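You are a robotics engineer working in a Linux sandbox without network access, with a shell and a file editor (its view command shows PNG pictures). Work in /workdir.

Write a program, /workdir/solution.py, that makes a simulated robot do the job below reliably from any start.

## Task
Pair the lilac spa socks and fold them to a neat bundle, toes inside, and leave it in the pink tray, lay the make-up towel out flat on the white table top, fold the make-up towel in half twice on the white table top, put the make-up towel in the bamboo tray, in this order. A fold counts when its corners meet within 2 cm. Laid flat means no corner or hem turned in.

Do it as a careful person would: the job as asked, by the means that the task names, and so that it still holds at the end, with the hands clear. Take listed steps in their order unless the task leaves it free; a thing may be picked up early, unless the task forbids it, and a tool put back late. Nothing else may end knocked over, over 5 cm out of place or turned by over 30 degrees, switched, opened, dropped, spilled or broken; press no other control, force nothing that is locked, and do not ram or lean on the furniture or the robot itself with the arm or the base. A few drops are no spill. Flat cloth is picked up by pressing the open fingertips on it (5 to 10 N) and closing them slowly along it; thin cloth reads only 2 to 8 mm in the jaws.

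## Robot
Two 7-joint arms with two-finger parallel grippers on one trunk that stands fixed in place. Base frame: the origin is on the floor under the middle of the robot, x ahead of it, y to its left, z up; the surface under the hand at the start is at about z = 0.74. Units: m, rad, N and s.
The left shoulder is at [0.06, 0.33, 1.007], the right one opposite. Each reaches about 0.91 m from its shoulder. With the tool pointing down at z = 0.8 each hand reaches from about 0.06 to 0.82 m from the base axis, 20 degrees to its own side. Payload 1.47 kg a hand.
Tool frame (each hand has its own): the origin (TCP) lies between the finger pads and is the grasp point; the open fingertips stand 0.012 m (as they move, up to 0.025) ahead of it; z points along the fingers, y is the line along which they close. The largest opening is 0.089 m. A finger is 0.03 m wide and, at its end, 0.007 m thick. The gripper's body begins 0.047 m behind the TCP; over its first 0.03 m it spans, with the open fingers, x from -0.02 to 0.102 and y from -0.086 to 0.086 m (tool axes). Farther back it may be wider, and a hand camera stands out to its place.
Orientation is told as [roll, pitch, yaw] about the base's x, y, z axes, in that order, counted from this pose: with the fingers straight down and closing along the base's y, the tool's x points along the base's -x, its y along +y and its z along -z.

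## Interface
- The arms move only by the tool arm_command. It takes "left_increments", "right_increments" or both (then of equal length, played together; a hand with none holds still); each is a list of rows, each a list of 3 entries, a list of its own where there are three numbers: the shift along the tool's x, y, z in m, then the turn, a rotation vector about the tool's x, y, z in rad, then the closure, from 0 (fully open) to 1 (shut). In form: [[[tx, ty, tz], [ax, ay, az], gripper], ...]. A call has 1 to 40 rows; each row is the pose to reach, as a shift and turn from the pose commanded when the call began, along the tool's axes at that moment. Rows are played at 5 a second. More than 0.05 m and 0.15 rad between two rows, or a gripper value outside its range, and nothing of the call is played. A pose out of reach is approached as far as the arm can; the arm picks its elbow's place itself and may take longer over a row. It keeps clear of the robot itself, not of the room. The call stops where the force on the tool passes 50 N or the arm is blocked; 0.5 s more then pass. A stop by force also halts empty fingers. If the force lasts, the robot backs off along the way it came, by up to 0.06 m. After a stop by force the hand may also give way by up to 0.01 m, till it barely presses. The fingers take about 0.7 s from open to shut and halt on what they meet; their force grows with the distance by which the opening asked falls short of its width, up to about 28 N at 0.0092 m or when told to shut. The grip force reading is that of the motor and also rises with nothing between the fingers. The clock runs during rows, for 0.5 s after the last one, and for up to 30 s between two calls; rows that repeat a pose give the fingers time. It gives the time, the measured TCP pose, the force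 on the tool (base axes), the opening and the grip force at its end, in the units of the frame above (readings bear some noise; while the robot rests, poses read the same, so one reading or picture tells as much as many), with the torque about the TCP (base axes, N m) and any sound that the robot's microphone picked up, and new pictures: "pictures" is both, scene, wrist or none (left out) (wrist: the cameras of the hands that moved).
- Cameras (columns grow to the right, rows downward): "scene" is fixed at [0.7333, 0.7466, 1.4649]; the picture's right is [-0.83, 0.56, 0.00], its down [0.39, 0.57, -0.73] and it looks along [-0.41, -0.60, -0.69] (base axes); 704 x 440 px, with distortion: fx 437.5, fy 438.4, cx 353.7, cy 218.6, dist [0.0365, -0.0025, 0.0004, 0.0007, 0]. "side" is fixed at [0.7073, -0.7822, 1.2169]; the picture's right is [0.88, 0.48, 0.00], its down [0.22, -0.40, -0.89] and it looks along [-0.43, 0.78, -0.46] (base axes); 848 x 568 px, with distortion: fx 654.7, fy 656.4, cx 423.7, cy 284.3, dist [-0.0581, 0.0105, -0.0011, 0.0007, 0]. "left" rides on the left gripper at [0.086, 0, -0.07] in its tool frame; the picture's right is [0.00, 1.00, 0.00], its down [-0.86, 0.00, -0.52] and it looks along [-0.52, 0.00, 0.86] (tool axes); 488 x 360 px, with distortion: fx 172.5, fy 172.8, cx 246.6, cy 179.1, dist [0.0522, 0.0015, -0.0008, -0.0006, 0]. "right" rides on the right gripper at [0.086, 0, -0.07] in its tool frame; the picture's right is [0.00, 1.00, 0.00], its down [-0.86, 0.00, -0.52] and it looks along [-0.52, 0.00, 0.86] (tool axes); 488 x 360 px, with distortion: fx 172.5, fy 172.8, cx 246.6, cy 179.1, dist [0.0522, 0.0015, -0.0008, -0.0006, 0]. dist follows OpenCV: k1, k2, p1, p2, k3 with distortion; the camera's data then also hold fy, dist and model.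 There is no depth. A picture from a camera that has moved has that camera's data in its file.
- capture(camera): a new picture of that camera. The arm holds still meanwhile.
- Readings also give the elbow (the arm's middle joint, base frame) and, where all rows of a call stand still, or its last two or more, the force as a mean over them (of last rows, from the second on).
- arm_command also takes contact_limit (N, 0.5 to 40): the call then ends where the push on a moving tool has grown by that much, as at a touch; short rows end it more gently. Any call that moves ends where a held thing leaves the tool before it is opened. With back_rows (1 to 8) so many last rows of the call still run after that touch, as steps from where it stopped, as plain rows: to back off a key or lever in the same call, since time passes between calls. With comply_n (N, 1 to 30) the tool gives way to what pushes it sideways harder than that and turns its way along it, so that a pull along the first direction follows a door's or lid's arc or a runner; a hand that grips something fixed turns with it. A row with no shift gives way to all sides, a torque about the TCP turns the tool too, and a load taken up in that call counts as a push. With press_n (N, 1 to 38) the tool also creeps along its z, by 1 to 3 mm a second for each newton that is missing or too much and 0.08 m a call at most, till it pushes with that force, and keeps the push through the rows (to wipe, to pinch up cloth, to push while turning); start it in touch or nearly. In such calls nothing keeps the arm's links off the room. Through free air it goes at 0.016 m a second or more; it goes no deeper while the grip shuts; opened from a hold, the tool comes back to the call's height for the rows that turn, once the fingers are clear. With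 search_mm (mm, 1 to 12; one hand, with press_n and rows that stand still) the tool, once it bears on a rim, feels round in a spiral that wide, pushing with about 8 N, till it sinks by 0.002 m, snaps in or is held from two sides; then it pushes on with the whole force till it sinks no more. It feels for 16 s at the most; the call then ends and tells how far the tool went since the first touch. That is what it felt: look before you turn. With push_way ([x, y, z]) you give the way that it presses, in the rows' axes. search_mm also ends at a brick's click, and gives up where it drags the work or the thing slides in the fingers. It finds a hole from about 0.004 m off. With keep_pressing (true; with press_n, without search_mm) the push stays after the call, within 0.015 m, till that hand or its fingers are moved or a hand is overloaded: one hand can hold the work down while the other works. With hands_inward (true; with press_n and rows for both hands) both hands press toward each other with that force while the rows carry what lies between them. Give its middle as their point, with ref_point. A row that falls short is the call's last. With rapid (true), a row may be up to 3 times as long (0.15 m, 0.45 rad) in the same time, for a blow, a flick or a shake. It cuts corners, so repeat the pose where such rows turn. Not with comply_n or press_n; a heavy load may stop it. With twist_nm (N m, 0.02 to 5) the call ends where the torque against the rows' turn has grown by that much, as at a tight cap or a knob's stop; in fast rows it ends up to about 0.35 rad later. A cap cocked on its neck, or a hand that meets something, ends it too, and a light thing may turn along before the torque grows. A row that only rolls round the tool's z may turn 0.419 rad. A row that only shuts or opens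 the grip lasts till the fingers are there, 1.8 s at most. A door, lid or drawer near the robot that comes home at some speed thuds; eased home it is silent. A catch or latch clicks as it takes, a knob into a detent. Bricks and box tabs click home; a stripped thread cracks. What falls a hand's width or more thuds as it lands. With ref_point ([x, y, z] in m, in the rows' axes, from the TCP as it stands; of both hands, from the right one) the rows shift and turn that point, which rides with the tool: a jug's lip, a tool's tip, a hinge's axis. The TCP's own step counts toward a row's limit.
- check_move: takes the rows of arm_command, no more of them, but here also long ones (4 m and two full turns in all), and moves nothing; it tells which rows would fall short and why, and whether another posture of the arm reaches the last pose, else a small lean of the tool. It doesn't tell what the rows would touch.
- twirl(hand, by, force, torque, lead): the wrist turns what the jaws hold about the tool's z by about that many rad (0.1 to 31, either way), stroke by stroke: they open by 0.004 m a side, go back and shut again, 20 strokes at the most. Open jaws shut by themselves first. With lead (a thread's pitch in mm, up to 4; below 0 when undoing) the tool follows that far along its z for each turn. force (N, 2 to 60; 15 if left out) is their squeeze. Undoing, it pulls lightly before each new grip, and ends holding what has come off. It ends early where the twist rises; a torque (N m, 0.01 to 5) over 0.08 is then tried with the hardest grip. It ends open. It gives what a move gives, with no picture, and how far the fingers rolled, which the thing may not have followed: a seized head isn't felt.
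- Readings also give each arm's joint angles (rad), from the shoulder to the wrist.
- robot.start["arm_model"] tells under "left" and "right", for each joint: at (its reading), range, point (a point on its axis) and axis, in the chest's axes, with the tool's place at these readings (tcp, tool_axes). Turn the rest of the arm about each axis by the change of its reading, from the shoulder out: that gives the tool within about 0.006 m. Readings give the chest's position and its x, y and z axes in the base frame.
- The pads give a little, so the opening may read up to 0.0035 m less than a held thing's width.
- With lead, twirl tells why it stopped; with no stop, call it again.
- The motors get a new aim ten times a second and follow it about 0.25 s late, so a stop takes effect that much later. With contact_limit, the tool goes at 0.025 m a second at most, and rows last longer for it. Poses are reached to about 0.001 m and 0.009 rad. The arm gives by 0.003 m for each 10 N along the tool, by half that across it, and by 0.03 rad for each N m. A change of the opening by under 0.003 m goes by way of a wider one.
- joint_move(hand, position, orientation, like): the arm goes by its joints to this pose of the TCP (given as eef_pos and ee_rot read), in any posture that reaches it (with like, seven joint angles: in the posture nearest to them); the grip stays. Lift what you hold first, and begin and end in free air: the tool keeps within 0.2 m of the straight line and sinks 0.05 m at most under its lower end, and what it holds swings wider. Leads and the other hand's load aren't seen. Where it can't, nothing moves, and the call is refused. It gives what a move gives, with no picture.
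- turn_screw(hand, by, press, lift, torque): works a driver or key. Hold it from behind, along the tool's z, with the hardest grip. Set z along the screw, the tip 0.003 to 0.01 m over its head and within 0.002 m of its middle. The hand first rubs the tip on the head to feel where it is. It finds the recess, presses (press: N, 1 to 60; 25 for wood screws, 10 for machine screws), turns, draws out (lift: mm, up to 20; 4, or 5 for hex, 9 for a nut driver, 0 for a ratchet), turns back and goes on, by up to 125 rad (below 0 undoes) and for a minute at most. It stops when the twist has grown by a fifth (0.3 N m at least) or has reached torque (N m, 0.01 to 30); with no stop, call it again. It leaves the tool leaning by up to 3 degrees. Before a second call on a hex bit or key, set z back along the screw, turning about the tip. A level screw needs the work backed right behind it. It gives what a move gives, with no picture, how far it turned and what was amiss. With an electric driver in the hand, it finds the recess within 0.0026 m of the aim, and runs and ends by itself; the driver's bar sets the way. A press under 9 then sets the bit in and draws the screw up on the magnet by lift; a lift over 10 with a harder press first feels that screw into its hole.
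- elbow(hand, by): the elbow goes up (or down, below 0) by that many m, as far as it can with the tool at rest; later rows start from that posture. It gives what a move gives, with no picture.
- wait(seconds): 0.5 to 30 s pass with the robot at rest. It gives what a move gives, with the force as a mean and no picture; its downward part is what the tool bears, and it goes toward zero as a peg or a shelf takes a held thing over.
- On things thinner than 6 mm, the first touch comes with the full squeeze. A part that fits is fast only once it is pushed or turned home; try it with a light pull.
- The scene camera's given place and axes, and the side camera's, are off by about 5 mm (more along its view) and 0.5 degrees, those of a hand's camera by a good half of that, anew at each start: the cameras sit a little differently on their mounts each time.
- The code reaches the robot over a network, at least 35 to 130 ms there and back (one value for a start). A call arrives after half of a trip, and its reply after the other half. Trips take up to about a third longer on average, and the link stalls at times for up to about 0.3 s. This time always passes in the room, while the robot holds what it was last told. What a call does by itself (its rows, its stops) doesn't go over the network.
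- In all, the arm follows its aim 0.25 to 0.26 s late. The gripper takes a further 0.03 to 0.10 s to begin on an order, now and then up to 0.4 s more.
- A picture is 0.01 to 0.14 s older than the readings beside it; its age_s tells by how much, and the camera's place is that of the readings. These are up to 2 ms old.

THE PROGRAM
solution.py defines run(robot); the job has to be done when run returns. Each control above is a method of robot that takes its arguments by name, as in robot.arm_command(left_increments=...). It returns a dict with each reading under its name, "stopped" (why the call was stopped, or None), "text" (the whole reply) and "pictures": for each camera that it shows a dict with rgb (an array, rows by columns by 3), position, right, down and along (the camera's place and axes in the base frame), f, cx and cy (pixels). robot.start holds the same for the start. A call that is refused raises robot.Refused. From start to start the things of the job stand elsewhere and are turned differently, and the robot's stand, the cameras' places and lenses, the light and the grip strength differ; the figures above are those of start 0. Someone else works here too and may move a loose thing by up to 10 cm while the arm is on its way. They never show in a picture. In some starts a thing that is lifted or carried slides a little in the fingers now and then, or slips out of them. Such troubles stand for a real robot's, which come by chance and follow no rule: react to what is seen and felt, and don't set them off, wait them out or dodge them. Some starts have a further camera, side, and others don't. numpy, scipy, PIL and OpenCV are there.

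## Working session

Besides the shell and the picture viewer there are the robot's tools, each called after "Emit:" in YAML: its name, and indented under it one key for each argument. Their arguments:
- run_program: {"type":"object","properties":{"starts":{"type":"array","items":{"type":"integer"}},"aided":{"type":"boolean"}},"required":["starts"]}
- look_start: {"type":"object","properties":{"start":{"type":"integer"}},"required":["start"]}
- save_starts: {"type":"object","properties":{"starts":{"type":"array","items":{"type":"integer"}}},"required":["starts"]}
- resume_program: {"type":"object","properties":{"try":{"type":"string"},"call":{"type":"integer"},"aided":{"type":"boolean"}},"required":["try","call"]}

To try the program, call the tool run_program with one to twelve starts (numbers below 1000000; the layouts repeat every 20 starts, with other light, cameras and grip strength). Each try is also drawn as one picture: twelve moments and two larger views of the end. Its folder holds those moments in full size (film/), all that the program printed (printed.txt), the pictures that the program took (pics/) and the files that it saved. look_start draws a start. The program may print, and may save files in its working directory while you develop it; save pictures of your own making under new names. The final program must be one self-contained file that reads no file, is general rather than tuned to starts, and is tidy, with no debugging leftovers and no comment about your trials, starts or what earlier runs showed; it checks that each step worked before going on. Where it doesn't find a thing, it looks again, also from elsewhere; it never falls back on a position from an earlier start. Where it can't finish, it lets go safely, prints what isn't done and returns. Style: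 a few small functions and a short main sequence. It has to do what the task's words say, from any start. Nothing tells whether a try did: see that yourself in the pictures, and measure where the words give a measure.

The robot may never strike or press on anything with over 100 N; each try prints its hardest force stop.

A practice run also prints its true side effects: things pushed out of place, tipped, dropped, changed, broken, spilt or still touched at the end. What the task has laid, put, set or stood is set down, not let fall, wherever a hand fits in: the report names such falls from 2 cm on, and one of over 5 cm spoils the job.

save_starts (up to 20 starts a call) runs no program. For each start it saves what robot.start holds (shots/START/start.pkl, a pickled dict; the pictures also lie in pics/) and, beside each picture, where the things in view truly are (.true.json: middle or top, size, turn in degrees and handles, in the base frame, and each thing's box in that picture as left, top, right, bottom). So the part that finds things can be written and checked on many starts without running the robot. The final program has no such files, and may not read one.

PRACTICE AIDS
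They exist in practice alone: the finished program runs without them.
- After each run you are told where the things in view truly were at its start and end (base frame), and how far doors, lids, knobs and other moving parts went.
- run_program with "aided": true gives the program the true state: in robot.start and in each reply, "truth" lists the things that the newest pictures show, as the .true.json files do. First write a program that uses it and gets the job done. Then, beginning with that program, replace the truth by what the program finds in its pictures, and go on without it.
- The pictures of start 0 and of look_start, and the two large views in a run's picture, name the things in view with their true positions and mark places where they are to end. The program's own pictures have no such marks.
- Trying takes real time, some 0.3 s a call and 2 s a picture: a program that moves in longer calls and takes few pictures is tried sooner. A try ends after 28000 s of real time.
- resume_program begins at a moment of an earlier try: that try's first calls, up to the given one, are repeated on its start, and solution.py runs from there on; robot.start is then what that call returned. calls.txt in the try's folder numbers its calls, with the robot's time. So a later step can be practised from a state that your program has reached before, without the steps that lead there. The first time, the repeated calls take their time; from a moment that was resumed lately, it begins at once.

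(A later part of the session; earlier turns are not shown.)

```bash
cd /workdir; cat src/h_towel.py src/i_main.py; cat dev/var.py dev/dbg.py dev/mk.sh
```

```text
# ---------------------------------------------------------------- the towel

TOWEL_ROUNDS = 30


def lies_flat(mask):
    """Whether the towel shows its full size and four whole corners."""
    found = corners(mask)
    if len(found) != 4 or area(mask) < 0.955 * TOWEL.prod():
        return False
    sides = np.sort([gap(a.point, b.point) for a, b in zip(found, found[1:] + found[:1])])
    dbg("FLAT?", sides.round(3))
    return all(sides > TOWEL[[1, 1, 0, 0]] - 0.025) and all(abs(c.angle - 90) < 14 and c.missing < 0.008 for c in found)


def upper_hem(table, mask):
    """The two ends of the long hem that lies uppermost on a towel folded along its diagonal, and the way into it."""
    rim, inside, hems = outline(mask)[::2], clearance(~mask), []
    ends = rim[list(np.unravel_index(spatial.distance.cdist(rim, rim).argmax(), (len(rim),) * 2))]
    for corner in corners(mask):
        near, far = sorted(ends, key=lambda end: gap(end, corner.point))
        if gap(near, corner.point) > 0.17 and gap(far, corner.point) > 0.33:
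            line, inward = np.linspace(corner.point, far, 200), across(unit(far - corner.point))
            hidden = line[sample(inside, line) > 0.015]
            contrast = table.line_contrast(hidden, inward) if len(hidden) > 30 else 0.03
            hems.append((contrast, corner.point, far, inward * np.sign(inward @ corner.inward)))
    dbg("HEMS", [(round(float(h[0]), 3), h[1].round(2).tolist(), round(gap(h[1], h[2]), 3)) for h in hems])
    if not hems:
        raise Mishap("no long hem of the towel shows")
    return max(hems, key=lambda hem: hem[0])[1:]


def spread_by(arms, mask, room, one, two, inward):
    """Lifts the towel by the two ends of a long hem, draws it taut and lays it down on its other face."""
    left, right = sorted((one, two), key=lambda end: -end[1])
    along, turn = unit(left - right), wrap(math.pi / 2 - heading(left - right))
    nips = [Nip(hand, end - 0.014 * SIGN[hand] * along, inward, 0.03, 0.003, turn)
            for hand, end in zip(HANDS, (left, right))]
    take(arms, nips, "towel", mask)
    half, trailing = gap(left, right) / 2 - 0.05, -X * np.sign(turned(inward, turn)[0])
    arms.move({nip.hand: [Pose(at(nip.point - 0.008 * SIGN[nip.hand] * along + 0.03 * inward, 0.12)),
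                          Pose(at((0.5, room[1] + SIGN[nip.hand] * half), 0.38), nip.yaw + turn, (0, 0))]
               for nip in nips}, 0.18)
    offsets, hang = stretch(arms, room[1], 2 * half + 0.12), TOWEL[1] - 0.022
    drape(arms, {hand: room + offset - (hang - TOWEL[1] / 2) * trailing for hand, offset in offsets.items()},
          trailing, hang, run_up=0.14, lean=0.55)
    let_go(arms, {hand: -0.035 * trailing for hand in HANDS})


def open_out(arms, mask, taken, room, in_middle):
    """Finds a diagonal of the crumpled towel in the air, lays it down and spreads it by the hem that then shows."""
    offsets = hold_by_ends(arms, pick_up_heap(arms, mask, taken, in_middle), "towel", math.hypot(*TOWEL), room[1])
    drape(arms, {hand: room + offset - 0.1 * X for hand, offset in offsets.items()}, X, 0.25)
    let_go(arms, {hand: 0.025 * SIGN[hand] * Y for hand in HANDS})
    table, mask = find_cloth(arms, "towel")
    dbg("LOOK M")
    spread_by(arms, mask, room, *upper_hem(table, mask))


def flatten(arms, table, mask, tries):
    """One step towards a towel that lies flat."""
    taken = table.taken(but=mask)
    room = free_spot(taken, box(0.33, 0.58), (0.5, -0.05))[1]
    dbg("ROOM", room)
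    pairs = [(a.flaw + b.flaw + abs(gap(a.point, b.point) - TOWEL[0] + 0.006) / 0.01, a, b)
             for a, b in itertools.combinations(corners(mask), 2) if abs(unit(a.point - b.point)[1]) > 0.3]
    flaw, a, b = min(pairs, key=lambda entry: entry[0], default=(99, None, None))
    dbg("PAIR", flaw)
    if flaw < 7 and area(mask) > 0.65 * TOWEL.prod():
        inward = across(unit(a.point - b.point))
        spread_by(arms, mask, room, a.point, b.point, inward * np.sign(inward @ (a.inward + b.inward)))
    else:
        open_out(arms, mask, taken, room, in_middle=tries % 3 == 2)


def sight(arms, patch):
    """The towel's outline as seen from two opposite sides, so that the camera's errors cancel in a mean."""
    middle, sights = middle_yaw("left", patch.centre), []
    offset = (heading(across(patch.axis)) - middle) % math.pi
    for turn in np.clip([offset - math.pi, offset], -2.8, 2.8):
        arms.move({"left": [Pose(at(patch.centre, 0.31), middle + turn, (0, 0), OPEN)], "right": [parked("right")]})
        mask = Table([arms.picture("left")]).cloth("towel")
        if not mask.any():
            raise Mishap("the towel isn't where it was expected")
        sights.append(Patch(mask, patch.axis))
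    dbg("SIGHT", [[round(float(v), 4) for v in (s.length, s.width, s.filled)] for s in sights])
    return sights


def fold_hanging(arms, mask, sights, onward, thick, shift):
    """Lifts the towel by the middles of its long edges, so that its halves hang together, and lays it down with
    the crease pointing onward."""
    middles = [np.mean([patch.farthest(side + way_along) for patch in sights for way_along in (onward, -onward)], 0)
               for side in (across(onward), -across(onward))]
    ends = dict(zip(HANDS, sorted(middles, key=lambda end: -end.sum())))
    ways = {hand: unit(ends[hand] - ends[OTHER[hand]]) for hand in HANDS}
    points = {hand: edge_of(mask, ends[hand] - 0.04 * out, out) - 0.013 * out + shift * onward
              for hand, out in ways.items()}
    close = gap(*middles) < 0.26
    take(arms, [Pleat(hand, points[hand], onward, 0.05, -out * close) for hand, out in ways.items()], "towel", mask)
    hang = sights[0].length / 2 - 0.02
    points = {hand: point - 0.002 * ways[hand] for hand, point in points.items()}
    arms.move({hand: [Pose(at(point, hang + 0.06), None, (0, 0))] for hand, point in points.items()}, 0.13)
    drape(arms, {hand: point + 0.45 * hang * onward for hand, point in points.items()}, -onward, hang, thick, 0.1, 0.5)
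    let_go(arms, {hand: 0.035 * onward for hand in HANDS})


def towel_job(arms):
    """Spreads, folds and stows the towel; each round does the step that its present shape calls for."""
    creases = []
    for tries in range(TOWEL_ROUNDS):
        try:
            table, mask = find_cloth(arms, "towel")
            patch = Patch(mask)
            dbg("LOOK", arms.robot.n, len(creases), round(area(mask), 4), round(patch.length, 3), round(patch.width, 3), round(patch.filled, 2), [(round(c.angle), round(1000 * c.missing)) for c in corners(mask)])
            if lies_flat(mask):
                creases = [patch.axis]
                fold_hanging(arms, mask, sight(arms, patch), creases[0], 0.0, -0.001)
            elif creases and patch.measures(TOWEL[1], TOWEL[0] / 2, 0.02, 0.02):
                creases[1:] = [Patch(mask, X).axis * arms.variant[0]]
                sights = sight(arms, patch)
                inspect(arms, [patch.farthest(side * creases[1] - creases[0]) for side in (1, -1)])
                fold_hanging(arms, mask, sights, creases[1], 0.004, arms.variant[1])
            elif len(creases) == 2 and patch.measures(TOWEL[0] / 2, TOWEL[1] / 2, 0.02, 0.03):
                if try_stows(arms, mask, creases):
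                    return True
            else:
                creases = []
                flatten(arms, table, mask, tries)
        except Mishap as mishap:
            dbg("MISHAP", mishap)
            put_down(arms)
    return False
# ---------------------------------------------------------------- the job

def run(robot):
    arms = Arms(robot)
    if not sock_job(arms):
        print("Not done: the socks aren't folded in the pink tray, and the towel wasn't begun.")
    elif not towel_job(arms):
        print("Not done: the socks are in the pink tray, but the towel isn't folded in the bamboo tray.")
    else:
        print("Done: the socks are in the pink tray and the towel is in the bamboo tray.")

def inspect(arms, points):
    centre = np.mean(points, 0)
    for point in points:
        out = unit(point - arms.last_centre)
        middle = middle_yaw("right", point); yaw = middle + np.clip(wrap(heading(-out) - middle), -2.7, 2.7)
        arms.move({"left": [parked("left")], "right": [Pose(at(point + 0.086 * way(yaw), 0.08), yaw, (0, 0), OPEN)]}, 0.24)
        arms.picture("right"); dbg("INSPECT", point.round(4).tolist())
        arms.move({"right": [Pose(at(point - 0.014 * way(yaw), 0.05))]}, 0.24)
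        arms.picture("right"); dbg("OBLIQUE", point.round(4).tolist())
    arms.move({"right": [Pose(at(point, 0.3))]}, 0.24)

_sight = sight
def sight(arms, patch):
    arms.last_centre = patch.centre
    return _sight(arms, patch)

class Fake:
    def __init__(s, patch): s.centre, s.axis = np.array([0.5, 0.0]), patch.axis
    def update(s, pic): pass

def try_stows(arms, mask, creases):
    sides = arms.variant[2].split()
    for k, side in enumerate(sides):
        patch = Patch(mask, creases[0]); one = patch.axis; two = across(one) * np.sign(across(one) @ creases[1])
        sight(arms, patch); inspect(arms, [patch.farthest(-one - two)])
        if patch.filled < 0.85: side = sides[-1]
        inward = {"A": -two, "B": two, "C": -one, "D": one}[side[0]]
        grip = inward, 0.012, int(side[1:]) / 1000
        dbg("SIDE", side, k)
        if side is sides[-1]:
            ok = stow(arms, "towel", "wood", mask, grip, lambda pack: pack.measures(TOWEL[0] / 2, TOWEL[1] / 2, 0.025, 0.03))
            if not ok: print("fetched back"); raise SystemExit_()
            return ok
        lay_in_tray(arms, Fake(patch), "towel", mask, *grip)
        _, mask = find_cloth(arms, "towel"); p = Patch(mask)
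        dbg("LOOK", arms.robot.n, "V", round(area(mask), 4), round(p.length, 3), round(p.width, 3), round(p.filled, 2))

VARIANTS = dict(zip([142, 157, 159, 146, 154, 151, 155, 150, 141, 153, 140, 145], [
    (1, 0.0, "D45"), (-1, 0.003, "C50"), (1, 0.003, "C50 D45"), (-1, 0.0, "D55 C50"), (1, 0.0, "B50 D55"), (-1, 0.003, "D45 A60 C50"),
    (1, 0.003, "C50 D35 B50"), (-1, 0.0, "D35 C40 D45"), (1, 0.0, "D55 B50 C60"), (-1, 0.003, "C60 D45 D55"), (1, 0.003, "D45 C50 A60"), (-1, 0.0, "C40 D55 D35")]))

def run(robot):
    try:
        arms = Arms(Spy(robot))
        arms.variant = VARIANTS[START]
        print("socks", sock_job(arms))
        dbg("VARIANT", arms.variant)
        print(arms.variant, towel_job(arms))
    except SystemExit_:
        print("capped")
    except Exception:
        dbg(traceback.format_exc()); raise


import os, traceback
START = int(os.getcwd().split("start")[-1]) if "_start" in os.getcwd() else 0
_log = open("log.txt", "w")
def dbg(*a, **k):
    print(*a, file=_log, flush=True)

def shots(arms, hands):
    for cam in [*hands, "side" if "side" in arms.robot.start["pictures"] else "scene"]:
        arms.robot.capture(camera=cam)

CAP = 4600
class SystemExit_(BaseException): pass
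class Spy:
    def __init__(self, robot):
        self._r = robot; self.start = robot.start; self.Refused = robot.Refused; self.n = 0; self.p = 0; import time; self.t0 = time.time()
    def __getattr__(self, name):
        f = getattr(self._r, name)
        def call(**kw):
            import time as _t
            t0=_t.time()
            if t0 - self.t0 > CAP: raise SystemExit_()
            r = f(**kw); self.n += 1
            if name == "capture":
                self.p += 1
                dbg(f"  #{self.n} capture {kw['camera']} pic {self.p}", *([(t['name'][:4], t.get('centre'), t.get('corners'), t.get('top_z'), t.get('yaw')) for t in r.get('truth', []) if 'centre' in t and ('sock' in t['name'] or 'towel' in t['name'] or 'tray' in t['name'])]))
            elif name == "check_move":
                dbg(f"  #{self.n} check_move", r["text"][:300].replace("\n"," | "))
            else:
                hs = [h for h in HANDS if h + "_increments" in kw] or HANDS
                o = {k: v for k, v in kw.items() if not k.endswith("_increments")}
                n = len(kw.get(hs[0] + "_increments", []))
                extra=[l for l in r["text"].split("\n") if not l.startswith(("stops so far","left_","right_","time:","chest","left joints","right joints"))]
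                dbg(f"  #{self.n} [{r['time']:.1f}|{_t.time()-t0:.0f}] {name[:3]} {n} {o or ''}", *[f"{h[0].upper()} p={r[h+'_eef_pos']} r={r[h+'_ee_rot']} q={np.round(r[h+'_joint angles'],1).tolist()} F={r[h+'_force']} w={r[h+'_width']} g={r[h+'_gripper_force']}" for h in hs], *extra, flush=True)
            return r
        return call
cd /workdir; cat src/*.py dev/dbg.py dev/$1.py > solution.py; python -m pyflakes solution.py 2>/dev/null | head; python -c "import ast;ast.parse(open('solution.py').read())"; date
```

```bash
cd /workdir; cat src/d_sock_see.py src/g_socks.py; cat dev/full.py dev/tow.py
```

```text
# A sock lying flat: the origin is at the ankle, the leg runs along x and the foot bends towards +y.
SOCK = np.array([(202, -38), (150, -41), (75, -43), (10, -40), (-10, -35), (-24, -28), (-42, -11), (-62, 14),
                 (-132, 123), (-124, 172), (-107, 183), (-61, 169), (4, 72), (18, 59), (52, 45), (140, 43),
                 (203, 38)]) / 1000
LEG, FOOT, KNEE = 0.203, 0.212, math.radians(123.6)


class Sock:
    """A flat sock: its ankle, the headings of its leg and foot, and the side to which the foot bends."""

    def __init__(self, pose, side):
        self.pose, self.side = np.array(pose, float), side
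        self.ankle, self.leg, self.foot = self.pose[:2], way(pose[2]), way(pose[3])
        self.cuff, self.toe = self.ankle + LEG * self.leg, self.ankle + FOOT * self.foot
        shape = SOCK * [1, side]
        in_foot = np.clip(0.5 + SOCK @ unit(way(KNEE) - way(0)) / 0.08, 0, 1)[:, None]
        self.shape = (self.ankle + (1 - in_foot) * turned(shape, pose[2])
                      + in_foot * turned(shape, pose[3] - side * KNEE))
        self.chord = unit(self.cuff - self.toe)
        self.hollow = side * across(self.chord)
        self.centre = self.ankle + 0.045 * self.hollow

    def flatness(self, mask):
        """The share of its shape that the cloth covers."""
        return mask[paint(self.shape)].mean()

    def end_for_end(self):
        """The sock in the same place with its cuff and toe exchanged."""
        return Sock(self.pose[[0, 1, 3, 2]], -self.side)

    def end(self, name):
        """The tip of the "cuff" or the "toe" and the way in which it points."""
        return (self.cuff, self.leg) if name == "cuff" else (self.toe, self.foot)

    def hollow_edge(self, name, inset):
        """The point of the hollow side that lies so far from an end."""
        tip, outward = self.end(name)
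        sideways = across(outward) * np.sign(across(outward) @ self.hollow)
        return tip - (inset + 0.02 * (name == "toe")) * outward + 0.04 * sideways


def sock_at(centre, chord, side):
    """The sock with that middle and that way from its toe to its cuff."""
    leg = heading(chord) + side * 0.504
    return Sock([*centre - 0.045 * side * across(chord), leg, leg + side * KNEE], side)


def sock_guesses(mask):
    """Poses in which most of a sock's shape lies within the mask."""
    low = np.array([rows.min(), columns.min()])
    coarse = cv2.resize(mask[low[0]:rows.max() + 3, low[1]:columns.max() + 3].astype("f4"), None, fx=1 / 3, fy=1 / 3,
                        interpolation=cv2.INTER_AREA)
    coarse = np.pad(coarse, 4)
    guesses = []
    for side, angle in itertools.product((1, -1), np.radians(np.arange(0, 360, 4))):
        stamp = np.zeros((81, 81), "f4")
        corners = turned(SOCK * [1, side], angle)[:, ::-1] / (3 * CELL) + 40
        cv2.fillPoly(stamp, [np.round(corners * 16).astype(np.int32)], 1, shift=4)
        score = cv2.filter2D(coarse, -1, stamp / stamp.sum(), borderType=cv2.BORDER_CONSTANT)
        for peak in np.argwhere((score == ndimage.maximum_filter(score, 7)) & (score > 0.4)):
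            ankle = ORIGIN + CELL * (low + 3 * (peak - 4) + 1)
            guesses.append((score[tuple(peak)], Sock([*ankle, angle, angle + side * KNEE], side)))
    return [sock for _, sock in sorted(guesses, key=lambda guess: -guess[0])[:200]]


def refined(socks, edge):
    """The socks shifted and bent to follow the points of an outline, and what is left of the misfit."""
    first, scale = np.concatenate([sock.pose for sock in socks]), np.tile([0.01, 0.01, 0.07, 0.07], len(socks))

    def socks_at(step):
        return [Sock(pose, sock.side) for pose, sock in zip((first + scale * (step - 10)).reshape(-1, 4), socks)]

    def misfit(step):
        rims = np.vstack([rim_points(sock.shape, 0.001) for sock in socks_at(step)])
        return spatial.cKDTree(rims).query(edge)[0]

    fit = optimize.least_squares(misfit, np.full(len(first), 10.0), bounds=(4, 16), loss="cauchy", f_scale=0.003,
                                 diff_step=0.01, max_nfev=25)
    return fit.cost, socks_at(fit.x)


def fit_socks(mask, seen, count, like=None):
    """The one or two socks that best explain the mask, and how well they do (0 to 1). If a sock is given, they are
    known to point its way."""
    guesses = sock_guesses(mask)
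    if len(guesses) < count:
        return [], 0.0
    thin = np.s_[::3, ::3]
    shapes = [np.packbits((paint(sock.shape) & seen)[thin]) for sock in guesses]
    target = np.packbits(mask[thin])
    best = min(itertools.combinations(range(len(guesses)), count),
               key=lambda pick: np.bitwise_count((shapes[pick[0]] | shapes[pick[-1]]) ^ target).sum())
    edge = GRID[mask & ~ndimage.binary_erosion(mask | ~seen)]
    readings = itertools.product(*[(guesses[i], guesses[i].end_for_end()) for i in best])
    fits = [refined(socks, edge) for socks in readings]
    dbg("COSTS", [round(1000 * float(fit[0]), 2) for fit in fits])
    socks = min(fits, key=lambda fit: fit[0] + sum(sock.chord @ like.chord < 0 for sock in fit[1] if like))[1]
    union = paint(*(sock.shape for sock in socks)) & seen
    return socks, (union & mask).sum() / (union | mask).sum()


def upper_sock(table, socks):
    """Of two socks that overlap, the one whose edge shows on the other."""
    def edge_contrast(sock, other):
        rim = rim_points(sock.shape)
        normals = np.array([across(unit(step)) for step in np.roll(rim, -2, 0) - np.roll(rim, 2, 0)])
        on_other = sample(clearance(~paint(other.shape)), rim) > 0.008
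        shades = [np.log(sample(view.light, (rim + offset * normals)[on_other]) + 1).reshape(-1)
                  for view in table.views for offset in np.arange(-0.008, 0.009, 0.002)]
        return np.ptp(np.mean(np.reshape(shades, (len(table.views), 9, -1)), 2), axis=1).sum() if on_other.any() else 0

    return max((socks, socks[::-1]), key=lambda order: edge_contrast(*order))[0]


# ---------------------------------------------------------------- the socks

SOCK_AREA = 0.034
SOCK_PLACE = np.array([0.5, 0.0])
SOCK_DROP = 0.127
FLAP = 0.135


def ends_for_hands(sock, target):
    """Which hand takes which end of a sock to bring it to the target."""
    return zip(HANDS, ("cuff", "toe") if (sock.chord + target.chord)[1] > 0 else ("toe", "cuff"))


def draw_out(arms, hand, taken, onward):
    """Lays a sock that hangs by one end along the table in a roomy place, with that end pointing onward."""
    room = free_spot(taken, box(0.2, 0.47), SOCK_PLACE)[1]
    yaw = math.pi * round((arms.state(hand)[3] + middle_yaw(hand, room)) / math.tau)
    arms.move({hand: [Pose(at(arms.place(hand), 0.41), None, (0, 0)), Pose(at(room, 0.42), yaw)]})
    drape(arms, {hand: room + 0.155 * onward}, -onward, 0.32)
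    let_go(arms, {hand: 0.025 * onward})


def pull_out(arms, mask, taken, tip, outward, onward):
    """Peels a sock up by one end and lays it out elsewhere."""
    hand = "left" if tip[1] + 0.1 * onward[1] > 0 else "right"
    nip = Nip(hand, tip, -outward, 0.034, 0.005)
    take(arms, [nip], "sock", mask)
    arms.move({hand: [Pose(at(tip - 0.1 * outward, 0.14)), Pose(at(tip - 0.17 * outward, 0.3))]})
    draw_out(arms, hand, taken, onward)


def side_of(sock, name):
    """The way along the table in which that end of the sock points."""
    return Y * np.sign(sock.end(name)[1][1])


def grip_place(mask, clear, sock, name):
    """How far from one end the hollow side can be pinched, and its edge there."""
    def worth(inset):
        edge = sock.hollow_edge(name, inset)
        cloth = sample(mask, edge - np.outer(np.arange(0.006, 0.06, 0.004), sock.hollow)).mean()
        return min(sample(clear, edge + 0.015 * sock.hollow)[0], 0.025) + 0.05 * min(cloth, 0.6)

    inset = max((0.015, 0.03, 0.045, 0.06), key=worth)
    own = mask & (clearance(paint(sock.shape)) < 0.008)
    return inset, edge_of(own, sock.hollow_edge(name, inset), sock.hollow, 0.006)


def carry_sock(arms, mask, taken, sock, target, other):
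    """Lifts a sock by both ends of its hollow side and lays it, turned over if need be, in the target's place. If
    one end slips, the other hand lays the sock out."""
    taken, turn = taken | paint(other.shape), wrap(heading(target.chord) - heading(sock.chord))
    names, nips, ends = dict(ends_for_hands(sock, target)), [], {}
    for hand, name in names.items():
        inset, edge = grip_place(mask, clearance(taken), sock, name)
        ends[hand] = target.hollow_edge(name, inset) - 0.027 * target.hollow
        nips.append(Nip(hand, edge, -sock.hollow, 0.03, 0.004, turn, ends[hand]))
    take(arms, nips, "sock", mask)
    try:
        arms.move({nip.hand: [Pose(at(nip.point + 0.005 * nip.inward, 0.035)),
                              Pose(at(nip.point + 0.06 * nip.inward, 0.185)),
                              Pose(at(ends[nip.hand] - 0.1 * target.hollow, 0.19), nip.yaw + turn, (0, 0))]
                   for nip in nips}, 0.15)
        drape(arms, ends, -target.hollow, SOCK_DROP, 0.003 * (target is other))
    except Mishap:
        empty, hand = sorted(HANDS, key=arms.holds)
        if arms.holds(empty) or not arms.holds(hand) or arms.place(hand)[2] < TABLE + 0.04:
            raise
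        arms.move({empty: [Pose(arms.place(empty) + [0, 0, 0.1], opening=OPEN), parked(empty)]})
        return draw_out(arms, hand, taken, side_of(other, names[hand]))
    return let_go(arms, {hand: 0.025 * target.hollow for hand in HANDS})


def same_way(sock, other):
    """Whether the hands can take one sock onto the other without crossing."""
    side = np.sign((sock.chord + other.chord)[1])
    return min(side * sock.chord[1], side * other.chord[1]) > -0.25


def set_out(arms, mask, taken, socks):
    """Lays one of the socks in a roomy place; one that points the wrong way is turned halfway round."""
    options = []
    for sock, other in (socks, socks[::-1]):
        chords = [Y * np.sign((sock.chord + other.chord)[1])] if same_way(sock, other) else [X, -X]
        for chord, side in itertools.product(chords, (1, -1)):
            shape = sock_at(np.zeros(2), chord, side).shape
            cost, spot = free_spot(taken | paint(other.shape), shape + 0.12 * np.outer(shape @ chord, chord), SOCK_PLACE)
            target = sock_at(spot, chord, side)
            cost += sum(overreach(hand, target.hollow_edge(name, 0.015)) for hand, name in ends_for_hands(target, other))
            options.append((cost + max(0.88 - sock.flatness(mask), 0), sock, target, other))
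    cost, sock, target, other = min(options, key=lambda option: option[0])
    dbg("SETOUT", round(float(cost), 3), sock.centre.round(3), target.centre.round(3), target.chord.round(1), target.side)
    carry_sock(arms, mask, taken, sock, target, other)


def part_socks(arms, table, mask, socks):
    """Takes the upper of two socks off the lower by its freer end and lays it out the same way; gives the lower."""
    upper = upper_sock(table, socks)
    lower = socks[socks[0] is upper]
    off_lower = clearance(paint(lower.shape))
    name = max(("cuff", "toe"), key=lambda name: min(sample(off_lower, upper.end(name)[0])[0], 0.05))
    pull_out(arms, mask, table.taken(but=mask) | paint(lower.shape), *upper.end(name), side_of(lower, name))
    return lower


def bring_together(arms, table, mask, socks, fussy):
    """One step towards socks that lie on each other in a place with room to fold them. Gives a sock whose way
    both now share, if they do."""
    taken = table.taken(but=mask)

    def cramp(sock):
        room = sample(clearance(taken), [sock.cuff, sock.toe]).min()
        dbg("BASE?", sock.centre.round(3), round(float(room), 3), round(sock.flatness(mask), 2))
        return (max(0.06 - room, 0) / 0.03 + (abs(sock.centre[0] - SOCK_PLACE[0]) / 0.19) ** 3 + abs(sock.chord[0]) ** 4
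                + max(0.88 - sock.flatness(mask), 0) / 0.05)

    base, sock = sorted(socks, key=cramp)
    if area(paint(base.shape) & paint(sock.shape)) > 0.004:
        return part_socks(arms, table, mask, socks)
    if same_way(sock, base) and (cramp(base) < 1 or not fussy):
        carry_sock(arms, mask, taken, sock, base, base)
        return base
    set_out(arms, mask, taken, socks)
    return base if sock.chord @ base.chord > 0.3 else None


def untangle(arms, table, mask, onward):
    """Draws the more crumpled sock out by one tip. What trails is a true end, to be taken the next time."""
    part = min(blobs(mask, 0.002), key=lambda part: fit_socks(part, table.seen, 1)[1])
    heap = Patch(part, onward)
    tip = heap.farthest(heap.axis)
    outward = unit(tip - GRID[part & (np.linalg.norm(GRID - tip, axis=2) < 0.06)].mean(0))
    pull_out(arms, mask, table.taken(but=part), tip, outward, onward)


def fold_end(arms, mask, outward, turn, under):
    """Folds the end of the paired socks that points that way onto their middle."""
    edge, outward = limb_end(mask, outward)
    crease = edge - FLAP * outward
    goal = crease + (FLAP - 0.008) * turned(-outward, turn)
    hand = "left" if 2 * edge[1] + goal[1] > 0 else "right"
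    fold(arms, [Nip(hand, edge, -outward, 0.034, 0.009, turn, goal)], [crease], [goal], "sock", mask, under)


def sock_job(arms):
    """Pairs, folds and stows the socks; each round does the step that their present shape calls for."""
    pair, folds = None, 0
    for tries in range(ROUNDS):
        try:
            table, mask = find_cloth(arms, "sock")
            patch, (one, one_fit) = Patch(mask), fit_socks(mask, table.seen, 1, pair)
            dbg("LOOK", arms.robot.n, folds, round(area(mask), 4), round(patch.length, 3), round(patch.width, 3), round(one_fit, 3), [(s.ankle.round(3).tolist(), s.side, round(math.degrees(heading(s.chord)))) for s in one])
            if one_fit > 0.8:
                pair, folds = one[0], 1
                fold_end(arms, mask, pair.foot, 0.44 * pair.side, under=0.01)
            elif folds >= 1 and area(mask) < 0.95 * SOCK_AREA and 0.2 < patch.length < 0.33:
                folds = 2
                fold_end(arms, mask, pair.leg, -0.54 * pair.side, under=0.02)
            elif folds == 2 and area(mask) < 0.7 * SOCK_AREA and patch.length <= 0.2:
                inward = across(patch.axis) * -np.sign(across(patch.axis) @ pair.hollow)
                if stow(arms, "sock", "pink", mask, (inward, 0.022, 0.068), lambda bundle: bundle.length < 0.22):
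                    return True
            else:
                folds = 0
                two, two_fit = fit_socks(mask, table.seen, 2, pair)
                dbg("TWO", round(two_fit, 3), [(s.ankle.round(3).tolist(), s.side, round(math.degrees(heading(s.chord))), round(s.flatness(mask), 2)) for s in two])
                if two_fit > 0.7 and min(sock.flatness(mask) for sock in two) > 0.65:
                    pair = bring_together(arms, table, mask, two, fussy=tries < 4)
                else:
                    pair = untangle(arms, table, mask, Y * (-1) ** tries)
        except Mishap as mishap:
            dbg("MISHAP", mishap)
            put_down(arms)
    return False



_run = run
def run(robot):
    try:
        _run(Spy(robot))
    except SystemExit_:
        print("capped")
    except Exception:
        dbg(traceback.format_exc()); raise

def dump_socks(arms):
    for _ in range(3):
        table = survey(arms); mask = table.cloth("sock") & (GRID[..., 1] < 0.3) & (GRID[..., 1] > -0.33)
        if area(mask) < 0.02: return
        socks, _ = fit_socks(mask, table.seen, 2 if area(mask) > 0.045 else 1)
        socks = sorted(socks, key=lambda s: s.ankle[0])
        spots = {h: max((s.ankle + 0.13 * s.leg, s.ankle + 0.12 * s.foot), key=lambda p: SIGN[h] * p[1]) for h, s in zip(HANDS, socks)}
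        arms.move({h: [Pose(at(p, 0.12), None, (0, 0), 0.05), Pose(at(p, 0.01))] for h, p in spots.items()})
        press(arms, list(spots))
        arms.move({h: [Pose(opening=o) for o in (0.035, 0.02, 0.008, 0)] for h in spots}, press_n=6)
        goal = {"left": (0.33, 0.47), "right": (0.42, -0.6)}
        try:
            arms.move({h: [Pose(at(p, 0.36)), Pose(at(goal[h], 0.36)), Pose(at(goal[h], 0.1)), Pose(opening=OPEN), Pose(at(goal[h], 0.3))] for h, p in spots.items()}, 0.24)
        except Mishap:
            put_down(arms)

def run(robot):
    try:
        arms = Arms(Spy(robot))
        dump_socks(arms)
        arms.variant = VARIANTS[START]
        dbg("VARIANT", arms.variant)
        print(arms.variant, towel_job(arms))
    except SystemExit_:
        print("capped")
    except Exception:
        dbg(traceback.format_exc()); raise

VARIANTS = dict(zip([120, 122, 123, 124, 125, 126, 127, 128, 129, 132, 137, 139], ["As", "Bd", "Cs", "Dd", "Ad", "Bs", "Cd", "Ds", "As", "Bd", "Cs", "Bs"]))
```

```bash
cd /workdir; ls; ls dev; cat dev/seq.py dev/fl.py dev/fin.py dev/t_tray.py dev/lib.py; ls */ -d; ls tries 2>/dev/null | tail -20
```

```text
__pycache__
dev
old
pics
runs
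shots
solution.py
src
start0
a.png
b.png
cp.py
crop.py
dbg.py
e1.py
e2.py
e3.py
e4.py
e5.py
e6.py
e7.py
ed.py
f2.py
fin.py
fl.py
full.py
grips.py
insp.py
insp2.py
kin.py
lg.py
lib.py
lib0.py
lk.py
lk2.py
looks.py
m0.png
m12.png
m18.png
m6.png
mix.py
mk.sh
mock.py
mont.py
pm.py
res.py
runpics.py
sel.py
seq.py
socks.py
sum.sh
t_cal.py
t_fit.py
t_flat.py
t_hem.py
t_ik.py
t_mock.py
t_plan.py
t_q6.py
t_reach.py
t_sock.py
t_sock2.py
t_sock3.py
t_tray.py
tops.py
tow.py
var.py
vis.py
xc.py
# seq.py run cols starts... : rectified inspections (above, oblique) of the quarter fold at each stage, and the tray
import sys; sys.path.insert(0,'/workdir/dev')
from vis import *; from mont import mont; from runpics import *
run=sys.argv[1]; cols=int(sys.argv[2]); ims=[]
def fin(i,t):
    i=(255*(i/255.)**0.7).astype('u1'); i=cv2.addWeighted(i,2,cv2.GaussianBlur(i,(0,0),3),-1,0); cv2.putText(i,t,(5,15),0,0.5,(255,0,0),1); return i
for s in sys.argv[3:]:
    last={}; row=[]; pend=[]
    for n,c,l in events(run,s):
        if c: last[c]=l
        elif l.startswith('SIGHT'): pend=[]; sg=last['left']
        elif l.startswith('INSPECT'): pend=[(last['right'],eval(l[8:]))]
        elif l.startswith('SIDE'):
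            f,(x,y)=pend[0]; i=top(load(f),0.747,(x-0.2,x+0.2),(y-0.07,y+0.27),0.002).astype(int)
            m=(i[...,1]-i[...,2]>25)&(i[...,0]-i[...,2]>25); sgn=1 if np.nonzero(m)[0].mean()>100 else -1
            xc=x+sgn*0.075
            i=top(load(f),0.747,(xc-0.125,xc+0.125),(y-0.04,y+0.26),0.001)[:250,:300]; cv2.line(i,(10,30),(30,30),(0,0,255),2)
            row.append(fin(i,f'{s} before {l[5:8]}'))
        elif l.startswith('TRAY wood end'):
            x,y=map(float,l.split('[')[1].split(']')[0].split())
            row.append(fin(top(load(last['left']),0.76,(x-0.15,x+0.15),(y-0.18,y+0.18),0.0012)[:250,:300],f'{s} tray'))
    ims+=row
cv2.imwrite('/workdir/dev/a.png',mont(ims,cols))
# fl.py run start:k ... : pictures during the k-th stow, cropped round the hand
import sys,re; sys.path.insert(0,'/workdir/dev')
from vis import *; from mont import mont; from runpics import *
run=sys.argv[1]; ims=[]
for a in sys.argv[2:]:
    s,k=a.split(':'); on=False; row=[]; name=''; th=False
    L={int(m.group(1)):eval(m.group(2)) for m in re.finditer(r'#(\d+) .*?L p=(\[.*?\])',open(f'/workdir/runs/{run}_start{s}/log.txt').read())}
    for n,c,l in events(run,s):
        if not c and l.startswith('SIDE'): on=l.split()[2]==k; name=l.split()[1]; th=False
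        elif not c and l.startswith('THICK'): th=True
        elif on and th and c and len(row)<6:
            p=load(l); i=p['rgb'][...,::-1]
            if c in('side','scene'):
                P=np.array(L[max(m for m in L if m<n)])-[0,0,0.07 if len(row)==3 else 0]; u,v=project(p,P); r=int(0.2*p['f']/np.linalg.norm(P-p['position']))
                i=cv2.getRectSubPix(np.ascontiguousarray(i),(2*r,int(1.6*r)),(float(u),float(v)))
            i=cv2.resize(i,(320,256),interpolation=cv2.INTER_CUBIC); i=(255*(i/255.)**0.7).astype('u1'); cv2.putText(i,f'{s} {name} #{n}',(5,15),0,0.5,(0,0,255),1); row.append(i)
    ims+=row+[row[0]*0]*(6-len(row))
cv2.imwrite('/workdir/dev/a.png',mont(ims,6))
# fin.py run colour cols starts... : last left picture, top view round the tray
import sys; sys.path.insert(0,'/workdir/dev')
from vis import *; from mont import mont; from runpics import *
run=sys.argv[1]; ims=[]
for s in sys.argv[4:]:
    f=None
    for n,c,l in events(run,s):
        if c=='left': last=l
        elif not c and l.startswith('TRAY '+sys.argv[2]): f=last; x,y=map(float,l.split('[')[1].split(']')[0].split())
    if f is None: continue
    r=0.15 if sys.argv[2]=='pink' else 0.2
    i=top(load(f),0.765,(x-r,x+r),(y-r,y+r),r/150); i=(255*(i/255.)**0.7).astype('u1'); cv2.putText(i,f'{s}',(5,15),0,0.5,(255,0,0),1); ims.append(i)
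cv2.imwrite('/workdir/dev/a.png',mont(ims,int(sys.argv[3])))
exec(open('/workdir/dev/lib.py').read())
from runpics import *
ims=[]
for s,n in [('119',226),('119',228),('119',230),('102',289),('102',299)]:
    f=[l for m,c,l in events('012',s) if c=='left' and m<=n][-1]; p=load(f)
    T=Table([p],(TRAY_RIM-0.003,0.012)); i=warp(p,0.03); m=T.mask('wood'); j=i.copy(); j[m]=(0,0,255)
    v=T.views[0]; k=(sample(v.hue,[[0.81,0.49]]),sample(v.strength,[[0.81,0.49]])); print(s,n,k)
    ims+=[i[200:470,480:800],j[200:470,480:800]]
cv2.imwrite('/workdir/dev/a.png',mont(ims,4))
import sys,pickle,json,time,glob,os; sys.path.insert(0,'/workdir/dev')
from mont import mont
from vis import load, top
exec(''.join(open(f).read() for f in sorted(glob.glob('/workdir/src/*.py'))))
START=0
def dbg(*a): pass
def shots(*a): pass
def warp(pic,h=0.004):
    return cv2.remap(pic['rgb'][...,::-1].copy(), *project(pic, np.dstack([GRID, np.full(GRID.shape[:2], TABLE + h)])), cv2.INTER_CUBIC)
def draw(i,poly,c=(0,255,0)):
    cv2.polylines(i,[np.round(cells(poly)[:,::-1]*16).astype('i4')],True,c,1,cv2.LINE_AA,4)
__pycache__/
dev/
old/
pics/
runs/
shots/
src/
start0/
```

```bash
cd /workdir; python dev/seq.py 015 6 146 151 153 154 157 159 155 141; cp dev/a.png dev/b.png; python dev/fl.py 015 146:0 153:0 154:0 157:0 141:0
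```

```text
(no output)
```

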